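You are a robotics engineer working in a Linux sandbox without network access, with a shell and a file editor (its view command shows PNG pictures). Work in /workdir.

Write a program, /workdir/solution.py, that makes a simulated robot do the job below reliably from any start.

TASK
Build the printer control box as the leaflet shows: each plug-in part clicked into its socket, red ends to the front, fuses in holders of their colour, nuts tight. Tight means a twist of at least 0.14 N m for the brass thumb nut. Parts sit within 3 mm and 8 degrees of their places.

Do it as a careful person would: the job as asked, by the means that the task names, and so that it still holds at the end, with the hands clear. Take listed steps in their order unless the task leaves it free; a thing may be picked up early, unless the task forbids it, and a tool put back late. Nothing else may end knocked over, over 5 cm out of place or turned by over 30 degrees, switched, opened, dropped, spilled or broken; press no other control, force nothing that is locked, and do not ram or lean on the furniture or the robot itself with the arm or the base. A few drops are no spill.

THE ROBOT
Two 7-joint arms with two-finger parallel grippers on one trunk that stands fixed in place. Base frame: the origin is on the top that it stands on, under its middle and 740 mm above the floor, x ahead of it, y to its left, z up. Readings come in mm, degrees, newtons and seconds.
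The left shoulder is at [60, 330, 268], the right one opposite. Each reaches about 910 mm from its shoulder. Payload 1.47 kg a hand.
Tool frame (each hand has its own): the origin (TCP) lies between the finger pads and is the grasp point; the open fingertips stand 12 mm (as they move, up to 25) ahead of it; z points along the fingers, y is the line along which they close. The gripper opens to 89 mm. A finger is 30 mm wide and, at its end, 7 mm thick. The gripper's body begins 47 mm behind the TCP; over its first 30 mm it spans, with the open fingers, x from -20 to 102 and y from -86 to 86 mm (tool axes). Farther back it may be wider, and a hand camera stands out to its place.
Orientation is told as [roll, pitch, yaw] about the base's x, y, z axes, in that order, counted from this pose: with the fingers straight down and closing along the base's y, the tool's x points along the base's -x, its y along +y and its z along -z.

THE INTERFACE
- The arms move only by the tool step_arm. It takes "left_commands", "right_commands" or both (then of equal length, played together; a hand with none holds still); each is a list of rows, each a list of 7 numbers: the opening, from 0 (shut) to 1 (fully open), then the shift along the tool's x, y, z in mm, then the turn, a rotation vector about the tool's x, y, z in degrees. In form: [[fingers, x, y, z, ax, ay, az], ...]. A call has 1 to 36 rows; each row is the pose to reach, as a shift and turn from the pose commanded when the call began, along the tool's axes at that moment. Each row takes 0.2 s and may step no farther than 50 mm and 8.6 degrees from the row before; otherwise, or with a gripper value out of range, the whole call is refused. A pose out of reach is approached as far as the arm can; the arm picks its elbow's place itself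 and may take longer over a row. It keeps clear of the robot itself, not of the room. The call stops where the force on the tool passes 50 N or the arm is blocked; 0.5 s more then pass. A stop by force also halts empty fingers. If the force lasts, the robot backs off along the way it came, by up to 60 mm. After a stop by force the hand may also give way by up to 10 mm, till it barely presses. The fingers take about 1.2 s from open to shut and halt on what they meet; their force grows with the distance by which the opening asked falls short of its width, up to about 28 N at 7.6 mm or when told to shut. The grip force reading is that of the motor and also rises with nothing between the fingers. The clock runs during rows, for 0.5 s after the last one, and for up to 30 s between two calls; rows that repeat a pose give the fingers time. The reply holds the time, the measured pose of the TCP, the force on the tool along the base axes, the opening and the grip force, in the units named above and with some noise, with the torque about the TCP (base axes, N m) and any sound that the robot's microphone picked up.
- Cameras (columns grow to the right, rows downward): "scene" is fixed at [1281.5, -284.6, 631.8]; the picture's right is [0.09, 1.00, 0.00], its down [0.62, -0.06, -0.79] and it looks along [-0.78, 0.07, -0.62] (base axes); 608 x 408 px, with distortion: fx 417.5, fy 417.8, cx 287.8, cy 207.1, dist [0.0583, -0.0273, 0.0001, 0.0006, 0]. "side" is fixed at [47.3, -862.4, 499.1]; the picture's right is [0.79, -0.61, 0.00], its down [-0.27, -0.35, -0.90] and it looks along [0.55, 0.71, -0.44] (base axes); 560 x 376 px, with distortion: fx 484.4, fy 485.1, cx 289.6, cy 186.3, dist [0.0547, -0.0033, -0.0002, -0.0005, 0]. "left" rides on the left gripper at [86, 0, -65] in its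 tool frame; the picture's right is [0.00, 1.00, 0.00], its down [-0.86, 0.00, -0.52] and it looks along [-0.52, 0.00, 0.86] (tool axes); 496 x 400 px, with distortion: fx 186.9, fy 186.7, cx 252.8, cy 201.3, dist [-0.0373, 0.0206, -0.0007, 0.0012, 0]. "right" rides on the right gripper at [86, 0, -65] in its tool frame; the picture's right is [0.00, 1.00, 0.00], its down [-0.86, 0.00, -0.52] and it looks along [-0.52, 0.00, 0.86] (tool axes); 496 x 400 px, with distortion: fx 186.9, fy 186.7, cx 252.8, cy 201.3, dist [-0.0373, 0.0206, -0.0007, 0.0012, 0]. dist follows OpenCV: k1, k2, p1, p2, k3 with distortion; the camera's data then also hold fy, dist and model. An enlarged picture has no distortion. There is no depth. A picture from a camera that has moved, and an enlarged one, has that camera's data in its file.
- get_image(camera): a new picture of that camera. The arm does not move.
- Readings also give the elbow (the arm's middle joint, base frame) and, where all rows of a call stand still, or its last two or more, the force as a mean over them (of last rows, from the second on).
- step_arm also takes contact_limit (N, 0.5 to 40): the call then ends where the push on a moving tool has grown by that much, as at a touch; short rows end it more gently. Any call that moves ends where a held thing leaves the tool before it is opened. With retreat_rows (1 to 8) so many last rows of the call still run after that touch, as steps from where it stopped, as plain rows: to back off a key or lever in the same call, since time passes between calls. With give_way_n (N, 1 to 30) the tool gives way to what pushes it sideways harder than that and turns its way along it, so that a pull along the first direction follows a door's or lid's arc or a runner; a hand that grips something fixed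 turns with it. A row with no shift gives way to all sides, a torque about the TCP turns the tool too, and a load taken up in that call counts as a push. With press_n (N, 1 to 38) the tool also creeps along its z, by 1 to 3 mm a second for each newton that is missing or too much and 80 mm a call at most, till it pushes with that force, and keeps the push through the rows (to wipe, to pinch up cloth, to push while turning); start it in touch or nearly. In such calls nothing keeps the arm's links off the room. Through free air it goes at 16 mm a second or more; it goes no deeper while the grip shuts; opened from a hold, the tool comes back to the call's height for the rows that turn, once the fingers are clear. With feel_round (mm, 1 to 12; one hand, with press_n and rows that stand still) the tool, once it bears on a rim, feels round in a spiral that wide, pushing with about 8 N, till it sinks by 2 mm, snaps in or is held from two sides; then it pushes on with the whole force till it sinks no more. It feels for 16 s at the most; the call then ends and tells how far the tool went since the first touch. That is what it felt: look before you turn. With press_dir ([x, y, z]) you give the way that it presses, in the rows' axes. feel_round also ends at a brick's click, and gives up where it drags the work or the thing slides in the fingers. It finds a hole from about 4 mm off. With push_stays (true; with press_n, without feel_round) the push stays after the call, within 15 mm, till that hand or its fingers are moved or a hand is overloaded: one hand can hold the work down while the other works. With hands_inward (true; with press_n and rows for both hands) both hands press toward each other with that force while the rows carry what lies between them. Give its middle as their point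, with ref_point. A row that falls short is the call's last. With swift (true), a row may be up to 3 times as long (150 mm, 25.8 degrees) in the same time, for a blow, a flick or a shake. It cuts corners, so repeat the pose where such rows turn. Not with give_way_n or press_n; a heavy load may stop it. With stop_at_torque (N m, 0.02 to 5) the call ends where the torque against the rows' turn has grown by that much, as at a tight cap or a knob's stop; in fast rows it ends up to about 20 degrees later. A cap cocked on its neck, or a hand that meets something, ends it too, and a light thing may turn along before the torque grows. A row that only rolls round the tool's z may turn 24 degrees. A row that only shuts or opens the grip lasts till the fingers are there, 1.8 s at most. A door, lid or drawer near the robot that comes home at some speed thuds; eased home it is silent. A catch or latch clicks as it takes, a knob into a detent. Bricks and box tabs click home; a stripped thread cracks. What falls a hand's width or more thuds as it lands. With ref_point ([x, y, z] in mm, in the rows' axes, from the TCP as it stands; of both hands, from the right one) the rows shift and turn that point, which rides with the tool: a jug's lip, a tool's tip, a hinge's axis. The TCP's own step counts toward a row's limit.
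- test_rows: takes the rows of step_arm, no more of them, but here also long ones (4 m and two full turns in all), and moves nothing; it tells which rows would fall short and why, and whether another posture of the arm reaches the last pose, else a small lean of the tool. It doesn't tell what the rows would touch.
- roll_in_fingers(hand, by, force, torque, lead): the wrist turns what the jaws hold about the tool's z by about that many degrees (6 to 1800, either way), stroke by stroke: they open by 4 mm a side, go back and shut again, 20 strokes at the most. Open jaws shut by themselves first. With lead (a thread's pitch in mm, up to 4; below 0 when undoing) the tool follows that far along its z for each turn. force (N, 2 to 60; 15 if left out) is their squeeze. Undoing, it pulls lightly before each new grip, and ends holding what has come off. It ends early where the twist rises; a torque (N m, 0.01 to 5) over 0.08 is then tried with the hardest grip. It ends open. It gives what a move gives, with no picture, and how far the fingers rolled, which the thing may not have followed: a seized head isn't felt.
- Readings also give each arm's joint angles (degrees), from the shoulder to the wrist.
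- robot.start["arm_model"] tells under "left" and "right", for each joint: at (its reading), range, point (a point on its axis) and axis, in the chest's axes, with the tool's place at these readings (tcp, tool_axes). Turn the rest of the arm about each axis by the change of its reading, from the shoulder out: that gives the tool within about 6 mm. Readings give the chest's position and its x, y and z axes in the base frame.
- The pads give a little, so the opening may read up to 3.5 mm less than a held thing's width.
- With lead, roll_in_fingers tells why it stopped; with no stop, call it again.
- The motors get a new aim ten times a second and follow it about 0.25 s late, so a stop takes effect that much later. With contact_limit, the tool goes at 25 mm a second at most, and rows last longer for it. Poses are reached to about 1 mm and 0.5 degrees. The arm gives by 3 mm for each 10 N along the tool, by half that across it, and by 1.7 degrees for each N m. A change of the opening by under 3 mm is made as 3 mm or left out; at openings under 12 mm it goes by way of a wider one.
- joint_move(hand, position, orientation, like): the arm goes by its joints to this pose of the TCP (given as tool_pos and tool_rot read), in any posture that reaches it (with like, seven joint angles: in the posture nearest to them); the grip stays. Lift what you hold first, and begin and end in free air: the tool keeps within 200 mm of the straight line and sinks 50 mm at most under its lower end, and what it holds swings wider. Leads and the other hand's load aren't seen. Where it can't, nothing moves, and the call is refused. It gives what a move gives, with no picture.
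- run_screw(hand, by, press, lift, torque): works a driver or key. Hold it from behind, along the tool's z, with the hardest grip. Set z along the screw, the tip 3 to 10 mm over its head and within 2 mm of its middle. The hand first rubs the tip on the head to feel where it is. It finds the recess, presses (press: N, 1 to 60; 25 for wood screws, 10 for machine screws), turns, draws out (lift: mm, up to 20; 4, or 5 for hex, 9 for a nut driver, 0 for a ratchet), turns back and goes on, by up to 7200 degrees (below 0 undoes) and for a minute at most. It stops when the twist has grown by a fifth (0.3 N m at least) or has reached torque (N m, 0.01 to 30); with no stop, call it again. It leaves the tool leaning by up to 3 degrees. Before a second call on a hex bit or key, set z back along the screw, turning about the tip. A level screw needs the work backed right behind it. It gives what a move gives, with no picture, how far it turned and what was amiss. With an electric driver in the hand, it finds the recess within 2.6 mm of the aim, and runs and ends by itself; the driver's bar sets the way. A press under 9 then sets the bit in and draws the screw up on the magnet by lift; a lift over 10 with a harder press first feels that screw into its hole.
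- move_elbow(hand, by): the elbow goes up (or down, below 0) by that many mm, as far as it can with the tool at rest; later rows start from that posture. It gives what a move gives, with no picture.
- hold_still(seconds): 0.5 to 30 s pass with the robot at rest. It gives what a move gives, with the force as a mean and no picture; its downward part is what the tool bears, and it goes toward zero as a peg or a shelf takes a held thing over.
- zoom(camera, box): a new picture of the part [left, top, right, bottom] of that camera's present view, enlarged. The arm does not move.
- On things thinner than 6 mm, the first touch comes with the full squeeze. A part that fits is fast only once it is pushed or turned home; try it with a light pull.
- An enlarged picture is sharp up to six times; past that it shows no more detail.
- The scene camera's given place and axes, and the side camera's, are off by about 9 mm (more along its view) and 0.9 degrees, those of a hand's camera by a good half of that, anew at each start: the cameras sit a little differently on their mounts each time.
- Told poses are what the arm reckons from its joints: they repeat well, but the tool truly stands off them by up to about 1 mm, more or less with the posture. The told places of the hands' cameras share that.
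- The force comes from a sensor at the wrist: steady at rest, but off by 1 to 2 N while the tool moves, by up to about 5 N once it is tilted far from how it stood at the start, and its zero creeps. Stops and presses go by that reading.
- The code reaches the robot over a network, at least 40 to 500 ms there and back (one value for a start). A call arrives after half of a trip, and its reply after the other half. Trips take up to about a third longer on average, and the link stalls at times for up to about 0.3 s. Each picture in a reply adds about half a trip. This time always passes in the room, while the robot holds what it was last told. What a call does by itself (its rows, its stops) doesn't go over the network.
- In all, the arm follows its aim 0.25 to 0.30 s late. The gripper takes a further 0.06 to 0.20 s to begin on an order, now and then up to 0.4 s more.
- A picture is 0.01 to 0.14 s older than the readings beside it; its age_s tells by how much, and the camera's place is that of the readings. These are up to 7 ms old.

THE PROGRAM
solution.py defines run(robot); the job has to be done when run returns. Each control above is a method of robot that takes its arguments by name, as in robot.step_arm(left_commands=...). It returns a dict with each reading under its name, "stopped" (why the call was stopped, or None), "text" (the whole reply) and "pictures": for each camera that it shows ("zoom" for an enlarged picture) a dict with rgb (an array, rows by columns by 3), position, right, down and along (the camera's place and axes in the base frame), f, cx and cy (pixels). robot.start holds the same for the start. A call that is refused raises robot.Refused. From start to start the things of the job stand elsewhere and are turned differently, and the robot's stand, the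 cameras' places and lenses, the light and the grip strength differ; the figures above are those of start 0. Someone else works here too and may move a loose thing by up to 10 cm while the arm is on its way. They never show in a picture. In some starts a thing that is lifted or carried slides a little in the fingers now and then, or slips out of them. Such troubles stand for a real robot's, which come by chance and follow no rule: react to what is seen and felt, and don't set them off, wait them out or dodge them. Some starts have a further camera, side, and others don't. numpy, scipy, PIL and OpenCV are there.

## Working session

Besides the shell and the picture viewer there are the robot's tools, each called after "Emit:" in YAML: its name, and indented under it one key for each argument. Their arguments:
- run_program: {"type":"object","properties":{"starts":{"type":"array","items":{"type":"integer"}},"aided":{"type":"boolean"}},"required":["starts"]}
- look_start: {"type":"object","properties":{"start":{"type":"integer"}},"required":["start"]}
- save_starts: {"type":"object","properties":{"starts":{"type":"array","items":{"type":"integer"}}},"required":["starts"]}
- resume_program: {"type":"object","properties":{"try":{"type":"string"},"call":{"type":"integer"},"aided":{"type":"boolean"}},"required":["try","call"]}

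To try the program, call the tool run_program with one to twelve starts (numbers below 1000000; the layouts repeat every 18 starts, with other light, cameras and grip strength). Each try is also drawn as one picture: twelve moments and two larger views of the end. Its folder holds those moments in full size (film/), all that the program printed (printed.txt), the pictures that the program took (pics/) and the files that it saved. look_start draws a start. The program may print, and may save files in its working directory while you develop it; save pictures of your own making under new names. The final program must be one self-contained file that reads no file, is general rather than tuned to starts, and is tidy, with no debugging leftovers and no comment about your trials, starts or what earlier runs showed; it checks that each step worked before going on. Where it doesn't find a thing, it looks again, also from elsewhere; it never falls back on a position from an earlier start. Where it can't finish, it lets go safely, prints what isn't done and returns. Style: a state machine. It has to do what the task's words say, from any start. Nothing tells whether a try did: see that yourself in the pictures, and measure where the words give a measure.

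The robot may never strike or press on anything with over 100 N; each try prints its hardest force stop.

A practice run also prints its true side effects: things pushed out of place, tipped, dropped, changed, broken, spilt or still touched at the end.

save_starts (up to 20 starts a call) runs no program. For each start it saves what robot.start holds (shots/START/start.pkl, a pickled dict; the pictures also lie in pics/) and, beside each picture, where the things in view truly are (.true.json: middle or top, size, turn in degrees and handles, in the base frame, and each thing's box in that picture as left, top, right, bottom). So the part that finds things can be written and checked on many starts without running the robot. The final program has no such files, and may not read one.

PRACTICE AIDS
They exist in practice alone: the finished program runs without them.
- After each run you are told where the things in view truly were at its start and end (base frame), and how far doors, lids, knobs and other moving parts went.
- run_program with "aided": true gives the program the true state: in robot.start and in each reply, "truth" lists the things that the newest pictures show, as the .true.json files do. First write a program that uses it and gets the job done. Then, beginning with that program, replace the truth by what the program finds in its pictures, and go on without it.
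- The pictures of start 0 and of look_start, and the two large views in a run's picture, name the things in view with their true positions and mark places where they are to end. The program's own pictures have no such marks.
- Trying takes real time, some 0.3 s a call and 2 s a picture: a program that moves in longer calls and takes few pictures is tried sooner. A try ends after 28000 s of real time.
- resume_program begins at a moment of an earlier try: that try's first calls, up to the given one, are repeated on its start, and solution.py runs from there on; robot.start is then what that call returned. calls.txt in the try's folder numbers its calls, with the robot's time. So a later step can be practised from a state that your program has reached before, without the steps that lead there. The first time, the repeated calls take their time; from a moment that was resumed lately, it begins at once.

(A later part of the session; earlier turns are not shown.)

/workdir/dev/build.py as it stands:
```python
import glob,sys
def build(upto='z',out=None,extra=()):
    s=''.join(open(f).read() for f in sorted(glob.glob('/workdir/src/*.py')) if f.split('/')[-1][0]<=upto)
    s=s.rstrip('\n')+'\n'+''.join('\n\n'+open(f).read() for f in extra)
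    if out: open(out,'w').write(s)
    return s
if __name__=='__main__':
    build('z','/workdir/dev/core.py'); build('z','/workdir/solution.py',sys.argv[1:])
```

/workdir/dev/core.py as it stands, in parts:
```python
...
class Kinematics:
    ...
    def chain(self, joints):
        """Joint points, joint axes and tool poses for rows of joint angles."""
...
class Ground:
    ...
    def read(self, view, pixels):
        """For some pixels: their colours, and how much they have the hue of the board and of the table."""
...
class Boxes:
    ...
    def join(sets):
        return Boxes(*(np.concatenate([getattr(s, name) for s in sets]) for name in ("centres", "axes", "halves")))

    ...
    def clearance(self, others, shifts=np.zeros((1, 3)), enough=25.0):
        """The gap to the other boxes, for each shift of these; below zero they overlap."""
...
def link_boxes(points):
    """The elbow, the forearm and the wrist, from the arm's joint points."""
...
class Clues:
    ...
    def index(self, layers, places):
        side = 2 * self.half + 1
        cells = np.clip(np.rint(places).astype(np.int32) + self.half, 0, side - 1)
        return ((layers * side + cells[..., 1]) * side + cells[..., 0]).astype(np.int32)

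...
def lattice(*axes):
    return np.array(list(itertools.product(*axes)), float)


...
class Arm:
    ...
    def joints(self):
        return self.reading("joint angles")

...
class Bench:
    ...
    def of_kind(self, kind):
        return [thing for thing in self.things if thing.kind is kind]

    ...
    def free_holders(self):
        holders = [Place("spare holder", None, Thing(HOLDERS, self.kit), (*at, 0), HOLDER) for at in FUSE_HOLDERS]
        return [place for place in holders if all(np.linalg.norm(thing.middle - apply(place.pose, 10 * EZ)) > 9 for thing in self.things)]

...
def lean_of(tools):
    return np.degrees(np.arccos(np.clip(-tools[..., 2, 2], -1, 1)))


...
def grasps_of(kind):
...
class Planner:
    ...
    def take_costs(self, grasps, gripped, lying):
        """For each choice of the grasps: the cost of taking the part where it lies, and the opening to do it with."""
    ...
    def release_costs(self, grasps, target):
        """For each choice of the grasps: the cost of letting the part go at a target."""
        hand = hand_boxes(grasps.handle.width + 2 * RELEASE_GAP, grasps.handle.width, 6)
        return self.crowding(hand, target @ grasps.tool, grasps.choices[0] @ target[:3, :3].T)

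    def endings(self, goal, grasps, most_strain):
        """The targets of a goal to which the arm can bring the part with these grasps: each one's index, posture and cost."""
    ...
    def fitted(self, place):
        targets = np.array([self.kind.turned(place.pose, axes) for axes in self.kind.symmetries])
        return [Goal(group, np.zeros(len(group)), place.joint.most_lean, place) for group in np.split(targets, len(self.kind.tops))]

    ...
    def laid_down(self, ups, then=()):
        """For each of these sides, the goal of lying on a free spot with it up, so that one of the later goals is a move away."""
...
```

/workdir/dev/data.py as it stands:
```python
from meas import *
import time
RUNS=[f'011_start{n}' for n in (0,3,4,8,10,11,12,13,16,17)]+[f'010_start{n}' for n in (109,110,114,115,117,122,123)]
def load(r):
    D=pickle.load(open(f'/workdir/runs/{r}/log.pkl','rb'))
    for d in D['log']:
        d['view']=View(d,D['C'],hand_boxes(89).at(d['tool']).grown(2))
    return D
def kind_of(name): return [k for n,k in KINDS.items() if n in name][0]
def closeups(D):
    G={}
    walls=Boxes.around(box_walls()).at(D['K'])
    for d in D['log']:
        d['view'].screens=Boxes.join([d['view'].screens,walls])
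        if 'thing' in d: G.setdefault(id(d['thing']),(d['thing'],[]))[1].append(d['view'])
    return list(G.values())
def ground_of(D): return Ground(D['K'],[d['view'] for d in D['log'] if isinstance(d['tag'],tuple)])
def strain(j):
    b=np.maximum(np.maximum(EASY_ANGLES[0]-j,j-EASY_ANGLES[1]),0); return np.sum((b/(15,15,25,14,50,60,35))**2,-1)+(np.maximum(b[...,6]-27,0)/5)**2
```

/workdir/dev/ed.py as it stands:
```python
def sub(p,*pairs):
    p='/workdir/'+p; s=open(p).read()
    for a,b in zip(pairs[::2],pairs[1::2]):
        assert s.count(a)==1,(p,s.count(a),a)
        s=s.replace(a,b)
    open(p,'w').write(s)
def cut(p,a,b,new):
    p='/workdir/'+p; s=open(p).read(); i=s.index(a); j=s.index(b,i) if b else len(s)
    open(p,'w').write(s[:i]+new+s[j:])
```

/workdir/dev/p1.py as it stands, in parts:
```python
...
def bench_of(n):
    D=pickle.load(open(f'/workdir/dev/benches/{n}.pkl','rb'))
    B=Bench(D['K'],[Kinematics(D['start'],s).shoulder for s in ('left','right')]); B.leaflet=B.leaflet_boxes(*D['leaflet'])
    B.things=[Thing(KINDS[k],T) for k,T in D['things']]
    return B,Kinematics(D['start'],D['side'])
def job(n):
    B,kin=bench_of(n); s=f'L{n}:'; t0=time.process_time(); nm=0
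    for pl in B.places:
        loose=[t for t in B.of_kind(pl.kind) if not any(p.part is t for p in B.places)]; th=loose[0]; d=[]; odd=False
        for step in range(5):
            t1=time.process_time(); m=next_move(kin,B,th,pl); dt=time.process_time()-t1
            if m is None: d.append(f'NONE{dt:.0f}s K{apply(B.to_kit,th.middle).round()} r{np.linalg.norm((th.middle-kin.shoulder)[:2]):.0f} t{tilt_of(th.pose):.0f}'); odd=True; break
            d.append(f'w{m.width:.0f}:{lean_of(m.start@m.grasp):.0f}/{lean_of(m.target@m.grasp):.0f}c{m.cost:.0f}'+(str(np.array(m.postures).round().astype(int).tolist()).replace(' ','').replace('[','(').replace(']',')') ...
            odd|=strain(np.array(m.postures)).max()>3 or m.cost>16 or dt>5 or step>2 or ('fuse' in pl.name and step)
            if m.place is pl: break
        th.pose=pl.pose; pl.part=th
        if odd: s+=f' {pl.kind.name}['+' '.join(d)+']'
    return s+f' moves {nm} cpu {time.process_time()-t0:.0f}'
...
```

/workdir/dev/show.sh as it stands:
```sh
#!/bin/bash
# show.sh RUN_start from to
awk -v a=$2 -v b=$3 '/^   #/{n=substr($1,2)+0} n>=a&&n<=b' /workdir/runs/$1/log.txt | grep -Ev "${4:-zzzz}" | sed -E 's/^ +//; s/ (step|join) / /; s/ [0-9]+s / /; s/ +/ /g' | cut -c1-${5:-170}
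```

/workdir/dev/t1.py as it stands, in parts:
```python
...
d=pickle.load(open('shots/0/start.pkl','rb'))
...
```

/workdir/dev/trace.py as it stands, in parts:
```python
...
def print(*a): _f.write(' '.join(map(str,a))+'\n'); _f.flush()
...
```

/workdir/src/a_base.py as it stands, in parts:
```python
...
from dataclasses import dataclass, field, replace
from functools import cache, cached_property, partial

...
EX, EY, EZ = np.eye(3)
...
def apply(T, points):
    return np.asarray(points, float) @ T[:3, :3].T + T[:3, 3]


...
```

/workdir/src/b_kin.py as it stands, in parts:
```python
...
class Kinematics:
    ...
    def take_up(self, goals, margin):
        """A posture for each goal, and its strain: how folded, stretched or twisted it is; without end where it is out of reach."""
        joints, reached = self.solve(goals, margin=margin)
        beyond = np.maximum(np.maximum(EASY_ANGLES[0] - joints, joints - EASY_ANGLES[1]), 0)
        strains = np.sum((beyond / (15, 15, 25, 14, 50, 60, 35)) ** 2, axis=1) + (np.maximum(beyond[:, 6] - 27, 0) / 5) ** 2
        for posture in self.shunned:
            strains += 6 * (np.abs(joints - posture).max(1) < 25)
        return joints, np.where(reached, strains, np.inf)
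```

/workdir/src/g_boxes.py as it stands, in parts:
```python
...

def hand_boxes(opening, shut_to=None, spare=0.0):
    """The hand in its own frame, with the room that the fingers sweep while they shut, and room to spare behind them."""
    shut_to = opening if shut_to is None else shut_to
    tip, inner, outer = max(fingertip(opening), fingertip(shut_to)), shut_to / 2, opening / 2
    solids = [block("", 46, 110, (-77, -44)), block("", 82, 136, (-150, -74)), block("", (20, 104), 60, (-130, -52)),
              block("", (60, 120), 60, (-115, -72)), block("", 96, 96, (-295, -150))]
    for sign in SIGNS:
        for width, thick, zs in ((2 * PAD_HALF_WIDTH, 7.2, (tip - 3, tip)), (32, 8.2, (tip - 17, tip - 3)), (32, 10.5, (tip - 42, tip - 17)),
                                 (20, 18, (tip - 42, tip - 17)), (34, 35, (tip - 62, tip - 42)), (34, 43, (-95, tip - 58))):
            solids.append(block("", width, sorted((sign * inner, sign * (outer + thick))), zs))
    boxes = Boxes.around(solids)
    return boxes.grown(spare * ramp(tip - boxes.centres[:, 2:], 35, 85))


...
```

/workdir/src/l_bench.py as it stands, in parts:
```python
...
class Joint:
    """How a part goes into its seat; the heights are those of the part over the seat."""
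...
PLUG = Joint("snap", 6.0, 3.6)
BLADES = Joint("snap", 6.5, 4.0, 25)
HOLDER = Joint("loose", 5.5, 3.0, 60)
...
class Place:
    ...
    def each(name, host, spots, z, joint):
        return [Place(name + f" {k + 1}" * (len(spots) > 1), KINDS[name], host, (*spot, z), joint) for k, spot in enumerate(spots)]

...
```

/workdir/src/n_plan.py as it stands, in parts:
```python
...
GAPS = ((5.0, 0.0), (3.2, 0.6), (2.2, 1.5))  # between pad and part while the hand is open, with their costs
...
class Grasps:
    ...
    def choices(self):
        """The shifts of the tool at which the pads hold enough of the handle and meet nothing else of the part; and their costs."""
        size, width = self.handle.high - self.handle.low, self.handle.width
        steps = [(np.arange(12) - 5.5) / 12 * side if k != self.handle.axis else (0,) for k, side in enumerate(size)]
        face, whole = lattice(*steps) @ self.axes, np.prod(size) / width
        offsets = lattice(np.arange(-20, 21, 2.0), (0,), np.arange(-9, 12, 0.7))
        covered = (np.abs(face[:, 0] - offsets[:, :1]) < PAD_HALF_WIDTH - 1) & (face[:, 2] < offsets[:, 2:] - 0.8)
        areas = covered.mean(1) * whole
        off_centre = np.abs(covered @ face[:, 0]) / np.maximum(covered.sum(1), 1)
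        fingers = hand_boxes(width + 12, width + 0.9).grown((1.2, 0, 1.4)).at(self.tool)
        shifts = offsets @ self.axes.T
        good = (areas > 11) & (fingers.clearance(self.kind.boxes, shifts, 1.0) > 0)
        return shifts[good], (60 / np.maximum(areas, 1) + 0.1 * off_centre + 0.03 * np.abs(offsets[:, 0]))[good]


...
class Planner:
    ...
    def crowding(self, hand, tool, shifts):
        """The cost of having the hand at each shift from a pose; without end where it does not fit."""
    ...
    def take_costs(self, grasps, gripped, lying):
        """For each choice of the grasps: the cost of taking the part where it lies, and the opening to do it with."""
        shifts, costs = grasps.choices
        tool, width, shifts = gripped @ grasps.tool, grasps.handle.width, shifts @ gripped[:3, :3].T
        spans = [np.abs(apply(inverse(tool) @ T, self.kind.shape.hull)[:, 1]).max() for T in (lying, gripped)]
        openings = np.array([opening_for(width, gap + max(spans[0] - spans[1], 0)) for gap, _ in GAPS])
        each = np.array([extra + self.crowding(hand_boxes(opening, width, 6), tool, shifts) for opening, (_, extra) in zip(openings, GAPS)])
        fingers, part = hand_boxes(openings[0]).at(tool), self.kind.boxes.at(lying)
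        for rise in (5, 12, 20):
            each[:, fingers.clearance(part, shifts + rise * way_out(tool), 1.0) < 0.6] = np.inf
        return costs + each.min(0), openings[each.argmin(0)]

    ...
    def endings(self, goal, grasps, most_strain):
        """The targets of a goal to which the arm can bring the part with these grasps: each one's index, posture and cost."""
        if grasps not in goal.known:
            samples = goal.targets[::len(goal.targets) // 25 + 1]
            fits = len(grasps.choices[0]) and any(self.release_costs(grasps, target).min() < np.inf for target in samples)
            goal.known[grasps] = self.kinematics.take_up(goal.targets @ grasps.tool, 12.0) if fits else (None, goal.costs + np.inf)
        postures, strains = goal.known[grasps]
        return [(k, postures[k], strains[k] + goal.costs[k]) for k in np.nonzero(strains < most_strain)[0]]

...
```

```bash
cd /workdir && PYTHONPATH=dev python3 - <<'E'
from ed import *
sub('src/g_boxes.py','def hand_boxes(','@lru_cache(256)\ndef hand_boxes(')
sub('src/a_base.py','cached_property, partial','cached_property, lru_cache, partial')
sub('src/b_kin.py','''        strains = np.sum((beyond / (15, 15, 25, 14, 50, 60, 35)) ** 2, axis=1) + (np.maximum(beyond[:, 6] - 27, 0) / 5) ** 2
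''','''        cramped = np.maximum(23 - np.abs(joints[:, 4:, None] - self.limits[4:]).min(2), 0)
        strains = np.sum((beyond / (15, 15, 25, 14, 50, 60, 35)) ** 2, axis=1) + np.sum((cramped / 5) ** 2, axis=1)
''')
E
python3 dev/build.py dev/trace.py; cd dev; cat > p4.py <<'E'
from p1 import *
B,kin=bench_of(int(sys.argv[1]))
for pl in B.places:
    th=[t for t in B.of_kind(pl.kind) if not any(p.part is t for p in B.places)][0]
    if pl.name==sys.argv[2]: break
    th.pose=pl.pose; pl.part=th
P=Planner(kin,B,th,5); flat=P.laid_down([EX])[0]
for goal in P.fitted(pl)+[g for h in B.free_holders() for g in P.fitted(h)]:
    for g in grasps_of(th.kind):
        a,b=lean_of(flat.targets[0]@g.tool),lean_of(goal.targets[0]@g.tool)
        if a<78 and b<=goal.most_lean+1:
            e=P.endings(goal,g,99)
            if not e: continue
            s=sorted(P.endings(flat,g,99),key=lambda e:strain(e[1])); ok=[x for x in s if (P.release_costs(g,flat.targets[x[0]])+P.release_costs(g,goal.targets[e[0][0]])).min()<np.inf]
            print(goal.place.name,g.handle.width,round(a),round(b),[(round(x[2],1),round(P.release_costs(g,goal.targets[x[0]]).min(),1)) for x in e],len(s),len(ok),[(apply(B.to_kit,flat.targets[k][:3,3])[:2].round().tolist(),round(strain(q),1),round(P.take_costs(g,flat.targets[k],flat.targets[k])[0].min(),1)) for k,q,c in ok[:3]])
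E
python3 p4.py 3 'red fuse' | sed 's/np.float64//g'
```

```text
red fuse 19.0 75 15 [((6.0), (3.3)), ((0.0), (2.6))] 0 0 []
red fuse 19.0 70 20 [((6.0), (2.4)), ((0.0), (3.0))] 0 0 []
red fuse 19.0 65 25 [((6.0), (2.6)), ((0.0), (inf))] 0 0 []
red fuse 19.0 65 25 [((0.0), (2.6)), ((0.3), (inf))] 306 0 []
red fuse 19.0 70 20 [((0.0), (2.4)), ((0.5), (3.0))] 303 0 []
red fuse 19.0 75 15 [((0.0), (3.3)), ((3.3), (2.6))] 301 0 []
spare holder 19.0 75 15 [((6.6), (0.3)), ((0.0), (0.3))] 0 0 []
spare holder 19.0 70 20 [((0.0), (0.3))] 0 0 []
spare holder 19.0 65 25 [((0.0), (0.3))] 0 0 []
spare holder 19.0 60 30 [((0.1), (0.3))] 0 0 []
spare holder 19.0 55 35 [((0.2), (0.8))] 0 0 []
spare holder 19.0 50 40 [((0.3), (inf))] 0 0 []
spare holder 19.0 45 45 [((0.5), (inf))] 0 0 []
spare holder 19.0 40 50 [((0.7), (inf))] 317 0 []
spare holder 19.0 35 55 [((1.0), (inf))] 329 0 []
spare holder 19.0 30 60 [((1.3), (inf))] 334 0 []
spare holder 19.0 55 35 [((3.3), (inf))] 298 0 []
spare holder 19.0 60 30 [((6.1), (2.6))] 300 0 []
spare holder 19.0 65 25 [((3.9), (0.3))] 306 0 []
spare holder 19.0 70 20 [((6.0), (0.3))] 303 0 []
spare holder 19.0 75 15 [((0.1), (0.3)), ((6.0), (0.3))] 301 32 [([162.0, -100.0], (0.1), (4.4)), ([102.0, -100.0], (0.3), (4.4)), ([38.0, -100.0], (0.3), (4.4))]
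spare holder 19.0 75 15 [((0.0), (0.3))] 0 0 []
spare holder 19.0 70 20 [((0.0), (0.3))] 0 0 []
spare holder 19.0 65 25 [((0.0), (0.3))] 0 0 []
spare holder 19.0 60 30 [((0.0), (0.3))] 0 0 []
spare holder 19.0 55 35 [((0.0), (0.3))] 0 0 []
spare holder 19.0 50 40 [((0.2), (0.3))] 0 0 []
spare holder 19.0 45 45 [((0.4), (0.3))] 0 0 []
spare holder 19.0 40 50 [((0.6), (inf))] 317 0 []
spare holder 19.0 35 55 [((0.8), (inf))] 329 0 []
spare holder 19.0 30 60 [((1.0), (inf))] 334 0 []
spare holder 19.0 50 40 [((0.5), (inf))] 301 0 []
spare holder 19.0 55 35 [((0.0), (inf))] 298 0 []
spare holder 19.0 60 30 [((3.1), (inf))] 300 0 []
spare holder 19.0 65 25 [((6.0), (inf))] 306 0 []
spare holder 19.0 70 20 [((6.0), (inf))] 303 0 []
spare holder 19.0 75 15 [((6.0), (inf))] 301 0 []
```

```bash
cd /workdir && PYTHONPATH=dev python3 - <<'E'
from ed import *
sub('src/n_plan.py','samples = goal.targets[::len(goal.targets) // 25 + 1]','samples = goal.targets[::1 if goal.place else 11]',
'offsets = lattice(np.arange(-20, 21, 2.0), (0,)','offsets = lattice([x for x in range(-19, 20) if abs(x) > 11 or x % 2 == 0], (0,)',
'''        each = np.array([extra + self.crowding(hand_boxes(opening, width, 6), tool, shifts) for opening, (_, extra) in zip(openings, GAPS)])
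''','''        each = np.full((len(GAPS), len(shifts)), np.inf)
        for k in reversed(range(len(GAPS))):
            each[k] = GAPS[k][1] + self.crowding(hand_boxes(openings[k], width, 6), tool, shifts)
            if each[k].min() == np.inf:
                break
''','max(spans[0] - spans[1], 0)) for gap, _ in GAPS])','max(spans[0] - spans[1], 0)) for gap, _ in GAPS]).round(1)',
'for rise in (5, 12, 20):','for rise in (5, 12, 20) if each.min() < np.inf else ():')
sub('src/l_bench.py','BLADES = Joint("snap", 6.5, 4.0, 25)','BLADES = Joint("snap", 6.5, 4.2)')
E
python3 dev/build.py dev/trace.py; cd dev;  OMP_NUM_THREADS=1 timeout 560 python3 -u p1.py 2>&1 | cut -c1-500
```

```text
L0: relay[w22:41/40c8(7s) w15:25/65c6 w19:0/0c1] terminal[w15:29/60c11((-6,-13,0,171,82,23,52),(-20,57,0,74,42,95,-145)) w12:5/5c5] moves 33 cpu 28
L1: driver[w13:31/35c8((-6,-14,0,170,20,53,17),(-7,37,0,99,7,79,9)) w13:20/70c8 w13:0/0c1] wifi[w25:25/25c8 w25:15/75c13(9s) w16:15/75c12 w16:0/0c2] terminal[w15:28/65c13((52,-15,16,172,128,9,48),(-28,58,0,77,53,90,-141)) w15:0/0c2] terminal[w15:17/75c10 w12:5/5c8((-5,34,0,101,-1,50,-4),(7,11,0,137,-3,27,-162))] red fuse[w19:1/0c5 w19:70/20c12 w6:0/0c2] moves 37 cpu 37
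L2: driver[w13:40/40c16(6s) w13:50/40c8 w13:0/0c2] relay[w19:19/15c7((47,-17,0,170,-3,46,-4),(18,39,0,92,2,63,7)) w19:45/45c8 w19:0/0c1] terminal[w21:21/20c5 w15:25/65c10 w12:5/5c6((-1,36,0,100,-3,39,-159),(0,19,0,123,2,43,11))] terminal[w15:23/70c7 w12:5/5c8((-3,35,0,101,-2,39,-161),(1,15,0,129,2,41,11))] yellow fuse[w6:2/0c8((-9,-18,15,172,14,24,94),(3,6,0,143,0,31,105))] grommet[w24:30/30c24((-37,-44,76,172,56,75,-19),(13,66,0,45,6,98,12))(12s) w24:25/65c7 w12:0/0c1] guard[w47:10/10c11((19,-1
L3: driver[w22:30/25c9((14,-14,5,172,34,47,-8),(9,8,0,143,35,44,41))(6s) w13:15/75c11 w13:0/0c1] wifi[w13:45/45c13(8s) w16:0/0c2] terminal[w15:28/65c10 w12:5/5c7((3,24,0,119,3,32,160),(12,23,0,117,1,46,11))] terminal[w15:22/70c8 w12:5/5c7((3,24,0,119,3,32,160),(11,26,0,111,1,48,10))] red fuse[w19:1/0c6(67s) w19:75/15c28((-90,47,47,147,60,45,-166),(-1,37,9,102,-14,27,-163))(76s) w6:0/0c2] moves 36 cpu 176
L4: terminal[w21:30/25c10((20,-13,0,171,20,50,21),(30,5,0,147,-36,43,-40))(7s) w15:20/70c9 w12:5/5c6] moves 32 cpu 25
L6: driver[w13:18/75c14((4,-17,11,172,48,28,56),(-34,74,0,54,48,112,-142)) w13:0/0c1] yellow fuse[NONE59s K[186. -41.   3.] r648 t89] moves 34 cpu 80
L7: driver[w13:35/35c16((52,-10,0,169,-2,55,-2),(11,43,0,87,12,83,16)) w13:25/65c9 w13:0/0c1] terminal[w15:33/60c15((68,-18,-27,172,-37,56,-15),(-20,47,0,94,71,67,-138)) w12:5/5c5] red fuse[w19:14/15c9 w19:65/25c14 w6:0/0c2] moves 38 cpu 34
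L8: relay[w19:22/25c7((79,-15,0,170,-22,44,152),(-8,26,-2,124,-48,10,66)) w19:20/70c7 w19:0/0c1] terminal[w15:45/45c14 w15:15/75c7 w12:5/5c8((-9,40,0,88,1,56,10),(2,12,0,134,-3,29,-162))] moves 35 cpu 28
L9: driver[w22:28/30c9((-35,-15,11,172,39,45,29),(35,11,0,139,-31,52,-31)) w13:15/75c11 w13:0/0c1] relay[w19:35/30c5(6s) w19:15/75c8 w19:0/0c1] moves 35 cpu 31
L10: terminal[w15:31/60c7 w12:5/5c7((3,24,0,119,3,32,161),(12,24,0,115,1,46,11))] terminal[w15:18/75c8 w12:5/5c7((4,17,0,131,3,28,161),(12,28,0,109,1,49,10))] red fuse[w20:2/0c7(83s) w19:75/15c28((-91,48,49,148,60,43,-166),(-1,38,9,100,-15,28,-163))(87s) w6:0/0c2] moves 35 cpu 197
L11: terminal[w15:21/70c7 w12:5/5c7((-7,28,0,109,-1,48,-6),(5,7,0,141,-3,27,-160))] terminal[w12:35/35c12((69,-11,0,170,-9,55,-4),(26,43,0,87,3,85,5)) w12:50/40c10 w12:0/0c2] moves 36 cpu 29
L12: driver[w22:45/45c14(5s) w13:50/40c7 w13:0/0c1] yellow fuse[w19:70/20c23((-16,38,5,123,32,84,-166),(45,-5,13,169,99,-14,128))(13s) w6:0/0c6] guard[w47:5/5c8((86,-25,-51,172,-41,36,-11),(31,14,0,124,-7,45,-65))] moves 34 cpu 43
L13: wifi[w13:10/10c14((36,-23,-23,172,-21,40,-5),(12,19,0,127,-7,24,-158))] guard[w47:17/5c8((-49,-20,36,172,43,41,-48),(13,16,0,119,2,50,15))] moves 35 cpu 32
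L14: driver[w13:24/70c13((44,-17,0,170,-22,47,-22),(-22,74,0,49,40,115,-145)) w13:0/0c1] terminal[w15:17/75c13((49,-23,-53,172,-77,26,-81),(-25,75,0,52,48,113,-142)) w12:5/5c4] red fuse[w20:2/0c7 w19:65/25c14 w6:0/0c2] moves 34 cpu 20
L15: driver[w13:25/25c14((-27,-13,0,170,26,44,23),(26,40,0,91,3,74,5)) w13:50/40c15 w13:0/0c2] terminal[w15:18/75c14((-35,-19,34,172,-114,-14,-73),(-29,58,0,83,41,105,-155)) w12:0/0c3] moves 32 cpu 24
L16: driver[w13:38/55c12((-9,-11,0,169,50,49,26),(1,40,0,102,47,78,-147)) w13:0/0c1] driver[w13:19/75c12((37,-19,0,170,14,46,25),(-34,68,0,65,48,108,-146)) w13:0/0c1] relay[w19:30/25c4(7s) w19:20/70c7 w19:0/0c1] terminal[w15:34/35c16((-7,-14,24,172,26,55,9),(20,47,0,81,6,87,8)) w15:20/70c8 w12:0/0c2] red fuse[w19:2/0c10 w19:70/20c12 w6:0/0c2] moves 37 cpu 36
L17: driver[w15:16/0c4(8s) w13:15/75c8 w13:0/0c1] wifi[w16:31/30c8((19,-18,0,171,-1,59,0),(20,19,0,126,27,58,31)) w16:0/0c2] terminal[w15:2/0c3 w15:15/75c11 w12:5/5c7((-2,37,0,97,-2,41,-160),(1,20,0,121,1,45,10))] terminal[w15:4/0c1 w15:20/70c8 w12:5/5c7((-3,37,0,98,-2,41,-161),(1,16,0,126,1,43,11))] red fuse[w19:39/40c20((34,18,3,172,51,-45,12),(5,58,0,66,-32,83,136)) w19:75/15c13 w6:0/0c3] guard[w47:36/25c9((-59,-13,7,172,19,56,-3),(21,17,0,130,15,56,20)) w47:0/0c2] moves 37 cpu 41
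```

```bash
cd /workdir/dev; python3 - <<'E'
s=open('p4.py').read()
s=s[:s.index("            print(goal")]+'''            if ok: print(goal.place.offset,g.handle.width,round(a),round(b),[(x[1].round().astype(int).tolist(),round(P.release_costs(g,goal.targets[x[0]]).min(),1)) for x in e],len(s),len(ok),[(apply(B.to_kit,flat.targets[k][:3,3])[:2].round().tolist(),q.round().astype(int).tolist(),round(P.take_costs(g,flat.targets[k],flat.targets[k])[0].min(),1),round(link_boxes(kin.chain(q)[0][0]).clearance(Boxes.join([P.standing,B.floor]))[0])) for k,q,c in ok[:3]])
'''
open('p4.py','w').write(s)
E
python3 p4.py 3 'red fuse' | sed 's/np.float64//g; s/, /,/g'; python3 p4.py 6 'yellow fuse' | sed 's/np.float64//g; s/, /,/g'
```

```text
(135,-66,0) 19.0 75 15 [([6,67,0,41,1,87,6],(0.3)),([-1,37,9,102,-14,27,-163],(0.3))] 301 33 [([162.0,-100.0],[-20,74,0,58,72,88,-133],(4.4),23),([102.0,-100.0],[-22,62,0,80,71,86,-143],(4.4),25),([38.0,-100.0],[-23,68,0,67,56,101,-143],(4.4),25)]
(185,-66,0) 19.0 75 15 [([-7,68,0,40,1,88,4],(0.3)),([-18,37,12,102,-18,27,-163],(inf))] 286 33 [([223.0,-100.0],[-33,69,0,67,77,81,-135],(4.4),25),([163.0,-100.0],[-35,59,0,85,77,81,-144],(4.4),25),([160.0,-100.0],[-35,79,0,47,63,100,-132],(4.4),23)]
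```

```bash
cd /workdir && PYTHONPATH=dev python3 - <<'E'
from ed import *
sub('src/b_kin.py','(cramped / 5)','(cramped / (5, 5, 9))')
E
python3 dev/build.py dev/trace.py; cd dev; sed -i "s/odd|=strain(np.array(m.postures)).max()>3 or m.cost>16 or dt>5/odd|=m.cost>17 or dt>12/" p1.py;  OMP_NUM_THREADS=1 timeout 560 python3 -u p1.py 2>&1 | cut -c1-300; cd ..; grep -B2 -A9 "not seen under\|not where it was" runs/022_start[04]/log.txt | grep -E "refind|inspect|: the" | cut -c6- | cut -c1-150
```

```text
L0: moves 33 cpu 32
L1: driver[w13:54/40c17((110,22,-36,146,5,69,166),(-22,20,0,130,52,53,38)) w13:0/0c1] wifi[w25:25/25c8(5s) w25:15/75c13(9s) w16:15/75c12 w16:0/0c2] red fuse[w19:71/20c17((-20,34,-5,132,109,69,-166),(-2,57,0,59,2,84,6)) w6:0/0c2] moves 35 cpu 35
L2: grommet[w24:60/60c23((-29,22,32,154,7,65,-166),(-30,57,0,78,55,82,-138))(5s) w24:20/70c7 w12:0/0c1] moves 36 cpu 29
L3: red fuse[w19:1/0c6 w19:75/15c17((-23,44,0,116,91,74,-159),(-1,37,9,102,-14,27,-163)) w6:0/0c2] moves 36 cpu 31
L4: moves 32 cpu 21
L6: yellow fuse[NONE73s K[186. -41.   3.] r648 t89] moves 33 cpu 90
L7: driver[w13:70/25c20((-73,29,29,147,54,62,-166),(9,47,0,79,-26,65,-57)) w13:0/0c2] red fuse[w19:14/15c9 w19:65/25c13 w6:0/0c2] moves 37 cpu 30
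L8: moves 35 cpu 28
L9: moves 35 cpu 32
L10: red fuse[w20:2/0c7 w19:75/15c18((-25,41,0,122,91,74,-163),(-1,38,9,100,-15,28,-163)) w6:0/0c2] moves 35 cpu 33
L11: moves 34 cpu 28
L12: yellow fuse[w19:70/20c18((-16,38,5,123,32,84,-166),(45,-5,13,169,99,-14,128)) w6:0/0c6] moves 34 cpu 28
L13: moves 35 cpu 26
L14: red fuse[w20:2/0c7 w19:65/25c14 w6:0/0c2] moves 34 cpu 17
L15: moves 32 cpu 25
L16: red fuse[w19:2/0c10 w19:70/20c14((-35,34,0,130,99,67,-163),(-7,55,0,61,3,83,7)) w6:0/0c2] moves 37 cpu 37
L17: red fuse[w19:39/40c20((34,18,3,172,51,-45,12),(5,58,0,66,-32,83,136)) w19:75/15c13 w6:0/0c3] moves 37 cpu 40
022_start0/log.txt-   pic 149 refind
022_start0/log.txt-  refind False -0.42 d(0.0 0.0 0.0)(0.0 0.0 0.0) (-98.7 -110.9 7.6) t92 y-97 err(66.2 7.0 1.1) tt92
022_start0/log.txt:terminal 1: the part is not seen under the hand
022_start0/log.txt:terminal 3: the part is not where it was seen
022_start4/log.txt:driver 4: the part is not where it was seen
022_start4/log.txt-   pic 283 refind
022_start4/log.txt-  refind False 0.30 d(0.0 0.0 0.0)(0.0 0.0 0.0) (82.2 101.0 -0.5) t1 y21
022_start4/log.txt:nut 2: the part is not seen under the hand
```

```bash
cd /workdir && dev/show.sh 022_start0 705 740 '#|pic' 250; grep discover runs/022_start0/log.txt | cut -c1-420;  dev/show.sh 022_start4 282 290 'pic' 250;  dev/show.sh 022_start4 290 375 '#|pic|study|refind' 250; grep -m1 discover runs/022_start4/log.txt | cut -c1-420
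```

```text
terminal 3: the part is not where it was seen
discover ter(-121 -28)1.06
== terminal 3 call 740 t 1368 cpu 73
  discover mai(-205 106)0.67 lid(245 105)0.90 gua(310 -106)0.92 fan(155 -0)1.19 nut(35 120)0.80 nut(95 120)0.80 rel(384 -51)0.89 dri(-339 107)0.86 dri(-267 -146)0.85 dri(-143 5)0.71 dri(-268 -50)0.71 dri(34 -95)0.66 ter(-358 -5)1.02 ter(-173 2)0.98 ter(-174 -117)0.90 red(135 -65)0.53 yel(185 -65)0.65 wif(220 -112)0.58 gro(-73 90)1.04 gro(-32 -107)0.91
  discover ter(-121 -28)1.06
#282 travel/swing_to (73.2 -117.0 68.4) F(-0.5 -0.1 0.1) w22.9 
refind True 1.08 d(-0.7 0.1 0.0)(-0.1 -0.0 -0.6) (72.2 -110.7 -0.7) t0 y-75 err(-0.4 0.1 -0.6) tt0
#284 grip/approach c3.5 (73.6 -117.1 47.8) F(-0.4 -0.1 0.3) w22.9 
#285 grip/approach c3.5 (73.2 -116.0 40.3) F(-0.3 0.0 0.2) w22.9 
#286 grip/approach c3.5 (73.3 -116.3 36.8) F(-0.4 0.0 0.3) w22.9 
#287 grip/set_opening (73.4 -116.3 36.9) F(-0.4 0.0 0.5) w12.7 
#288 grip/lift (73.9 -116.6 43.2) F(-0.4 0.0 0.0) w12.7 
#289 lift/rise (73.0 -116.6 74.6) F(-0.4 0.0 0.1) w0.0 stopped in row 4 (right hand): the held thing left the tool; the commanded pose is now the measured one
driver 3: the part has slipped out of the fingers
#290 let_go/set_opening (73.0 -116.6 74.6) F(-0.4 0.0 0.0) w12.1 
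discover dri(73 -112)0.80
== driver 3 call 316 t 534 cpu 56
inspect 0.74 (72.8 -110.4 -0.9) t1 y-75 err(0.3 0.7 -0.8) tt0
plan w13 open23 1/0 c1.4 -> driver 3
insert True calls 5 off(-0.5 -0.4 0.7)
== driver 4 call 346 t 592 cpu 57
driver 4: the part is not where it was seen
discover dri(-208 -29)0.67
== driver 4 call 367 t 617 cpu 60
inspect 1.06 (-161.9 -26.0 8.0) t94 y-119 err(0.8 -0.2 0.5) tt95
plan w13 open23 39/55 c13.6 -> (71.4 -108.9 -0.0) t0 y-96
  discover mai(-205 105)0.66 lid(294 151)0.91 gua(239 -153)0.87 fan(152 31)1.16 nut(35 120)0.78 nut(82 100)0.76 rel(305 11)1.02 dri(-304 -44)0.89 dri(-120 -71)0.85 dri(-289 -153)0.85 dri(-274 -94)0.80 dri(-166 -36)0.75 ter(-73 -80)0.99 ter(-200 -65)0.81 ter(-381 -31)0.78 red(135 -66)0.54 yel(185 -65)0.58 wif(355 3)0.54 gro(-39 148)1.06 gro(16 -115)0.88
```

```bash
cd /workdir && cat > dev/tm.sh <<'E'
awk '/^   #/{t=$2+0; k=$3; d[k]+=t-p; n[k]++; p=t} /^   pic/{n["pic "$3]++; d["pic "$3]+=0} END{for(k in d) printf "%d %s n%d\n", d[k],k,n[k]}' /workdir/runs/$1/log.txt | sort -rn | tr '\n' ';'
E
sh dev/tm.sh 022_start0; echo; dev/show.sh 022_start0 930 1130 'travel|swing|pic|grip/|rise|set_op|approach' 150 | cut -c1-150 | sed -E 's/ F\([^)]*\)//' | head -50
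```

```text
539 travel/swing_to n140;321 seat/tighten n6;248 grip/approach n99;200 insert/approach n75;174 push/press n75;111 reach/set_opening n34;96 carry/travel n51;94 swing_to/swing_to n34;69 set_down/approach n26;69 go_to_any/set_opening n33;61 lift/rise n33;59 grip/set_opening n33;58 go_to_any/travel n38;52 push_home/approach n24;50 grip/lift n33;47 let_go/set_opening n31;43 insert/press n11;36 seat/rise n20;31 verify/set_opening n18;25 set_down/rise n13;16 push_home/set_opening n8;15 push_home/rise n8;8 reach/travel n6;3 finish/rise n1;2 fold_away/swing_to n1;1 _run_code/finish n1;0 pic survey_views n60;0 pic study_hold n66;0 pic refind_host n20;0 pic refind n54;0 pic close_views n72;0 pic box_views n6;
insert True calls 5 off(-0.3 0.4 0.8)
#935 push/press g1.5 p9.6 (88.5 12.0 53.0) w11.9 
#936 push/press g1.5 p19.6 (88.6 12.1 52.9) w11.9 
#937 push/press g1.5 p1 (87.9 11.9 53.0) w11.9 
#944 push/press g1.5 p21.6 (88.3 11.5 70.3) w0.0 
#945 push/press g1.5 p31.6 (88.3 11.4 70.2) w0.0 
#946 push/press g1.5 p1 (86.1 10.6 70.5) w0.0 
refind True 0.88 d(0.1 0.1 0.6)(-0.3 0.2 -0.0) (87.9 11.5 24.7) t0 y180 err(0.4 -0.9 0.7) tt0
== lid call 949 t 1778 cpu 80
inspect 0.98 (245.5 104.3 -0.2) t0 y0 err(0.7 -0.7 0.4) tt0
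plan w47 open57 10/10 c1.7 -> lid
refind True 0.83 d(-0.6 0.2 0.0)(-0.1 -0.0 -0.0) (244.9 104.5 -0.2) t0 y-0 err(0.1 -0.4 0.4) tt0
study_hold 0.60 d(tool)(-0.0 -0.0 -0.1)(0.0 0.1 -0.0) w46.9 err(0.5 -0.1 -0.1) tt0
study_hold 0.59 d(tool)(0.0 -0.0 -0.0)(0.0 -0.0 -0.0) w46.9 err(0.7 -0.9 0.0) tt0
refind_host 0.00 d(0.0 0.0 0.0)(0.0 0.0 0.0) (-0.5 -0.3 0.1) t0 y-0 err(0.6 0.0 -49.3) tt0
insert True calls 5 off(0.2 0.3 -0.1)
#974 push/press g1.5 p4.3 (-2.4 -0.4 75.8) w46.9 
#975 push/press g1.5 p1 (-2.9 -0.9 76.1) w46.9 
refind True 0.77 d(-0.3 -0.3 0.0)(0.5 -0.2 -0.1) (-0.8 -0.5 16.2) t1 y-0 err(0.2 -0.4 -0.2) tt0
== nut 1 call 978 t 1831 cpu 82
inspect 0.89 (35.2 120.0 -0.4) t1 y-2
plan w22 open32 1/0 c2.1 -> nut 1
refind True 0.88 d(-0.0 -0.0 -0.0)(0.0 -0.0 0.0) (35.2 120.0 -0.4) t1 y-2
study_hold 0.44 d(tool)(0.0 0.3 0.0)(0.0 -0.7 0.0) w22.1
study_hold 0.45 d(tool)(-0.0 0.0 0.0)(0.0 -0.1 0.0) w22.1
refind_host 0.08 d(0.0 0.0 0.0)(0.0 0.0 0.0) (-0.5 -0.3 0.1) t0 y-0 err(0.6 0.0 -7.3) tt0
insert True calls 5 off(-0.5 -0.6 4.7)
#1002 push/press g1.5 p4.3 (-78.8 36.4 83.1) w22.1 
#1003 push/press g1.5 p1 (-79.2 36.4 83.1) w22.1 
#1004 seat/tighten roll b900 t0.22 l0.8 (-78.9 36.7 80.7) w34.0 fingers rolled: 900.0 | strokes: 6
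#1005 seat/tighten roll b900 t0.22 l0.8 (-79.0 36.3 78.2) w33.7 fingers rolled: 900.0 | strokes: 6
#1006 seat/tighten roll b900 t0.22 l0.8 (-79.5 36.5 76.1) w32.7 fingers rolled: 362.0 | strokes: 4 | stopped: the twist at the wrist 
refind True 0.84 d(-0.1 0.0 -0.5)(-0.5 -0.5 -0.0) (-79.5 35.7 48.2) t1 y75
== nut 2 call 1009 t 2040 cpu 83
inspect 0.87 (95.8 120.0 -0.2) t2 y-11
plan w22 open32 2/0 c2.0 -> nut 2
refind True 0.84 d(-0.4 0.3 -0.0)(-0.0 -0.0 0.0) (95.4 120.4 -0.2) t2 y-11
study_hold 0.42 d(tool)(0.3 0.0 0.0)(-0.0 1.0 0.0) w21.4
study_hold 0.42 d(tool)(0.1 0.0 0.0)(-0.0 0.3 -0.0) w21.4
refind_host 0.58 d(0.2 -0.9 -0.0)(0.0 -0.0 -0.0) (-0.2 -1.2 0.1) t0 y-0 err(0.8 0.1 -7.3) tt0
insert True calls 5 off(-0.9 -0.3 4.6)
#1033 push/press g1.5 p4.8 (79.0 -36.9 83.6) w21.4 
#1034 push/press g1.5 p1 (79.0 -36.8 83.6) w21.4 
#1035 seat/tighten roll b900 t0.22 l0.8 (79.4 -37.1 82.3) w32.3 fingers rolled: 900.0 | strokes: 7
#1036 seat/tighten roll b900 t0.22 l0.8 (79.8 -38.1 80.1) w32.3 fingers rolled: 900.0 | strokes: 7
#1037 seat/tighten roll b900 t0.22 l0.8 (79.5 -37.4 79.3) w32.3 fingers rolled: 356.0 | strokes: 5 | stopped: the twist at the wrist r
refind True 0.78 d(0.3 -0.0 0.1)(0.0 1.2 0.0) (78.9 -37.1 48.9) t1 y60
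== fan call 1040 t 2254 cpu 84
inspect 1.06 (154.9 -0.1 -0.1) t0 y0
plan w40 open50 0/0 c1.3 -> fan
```

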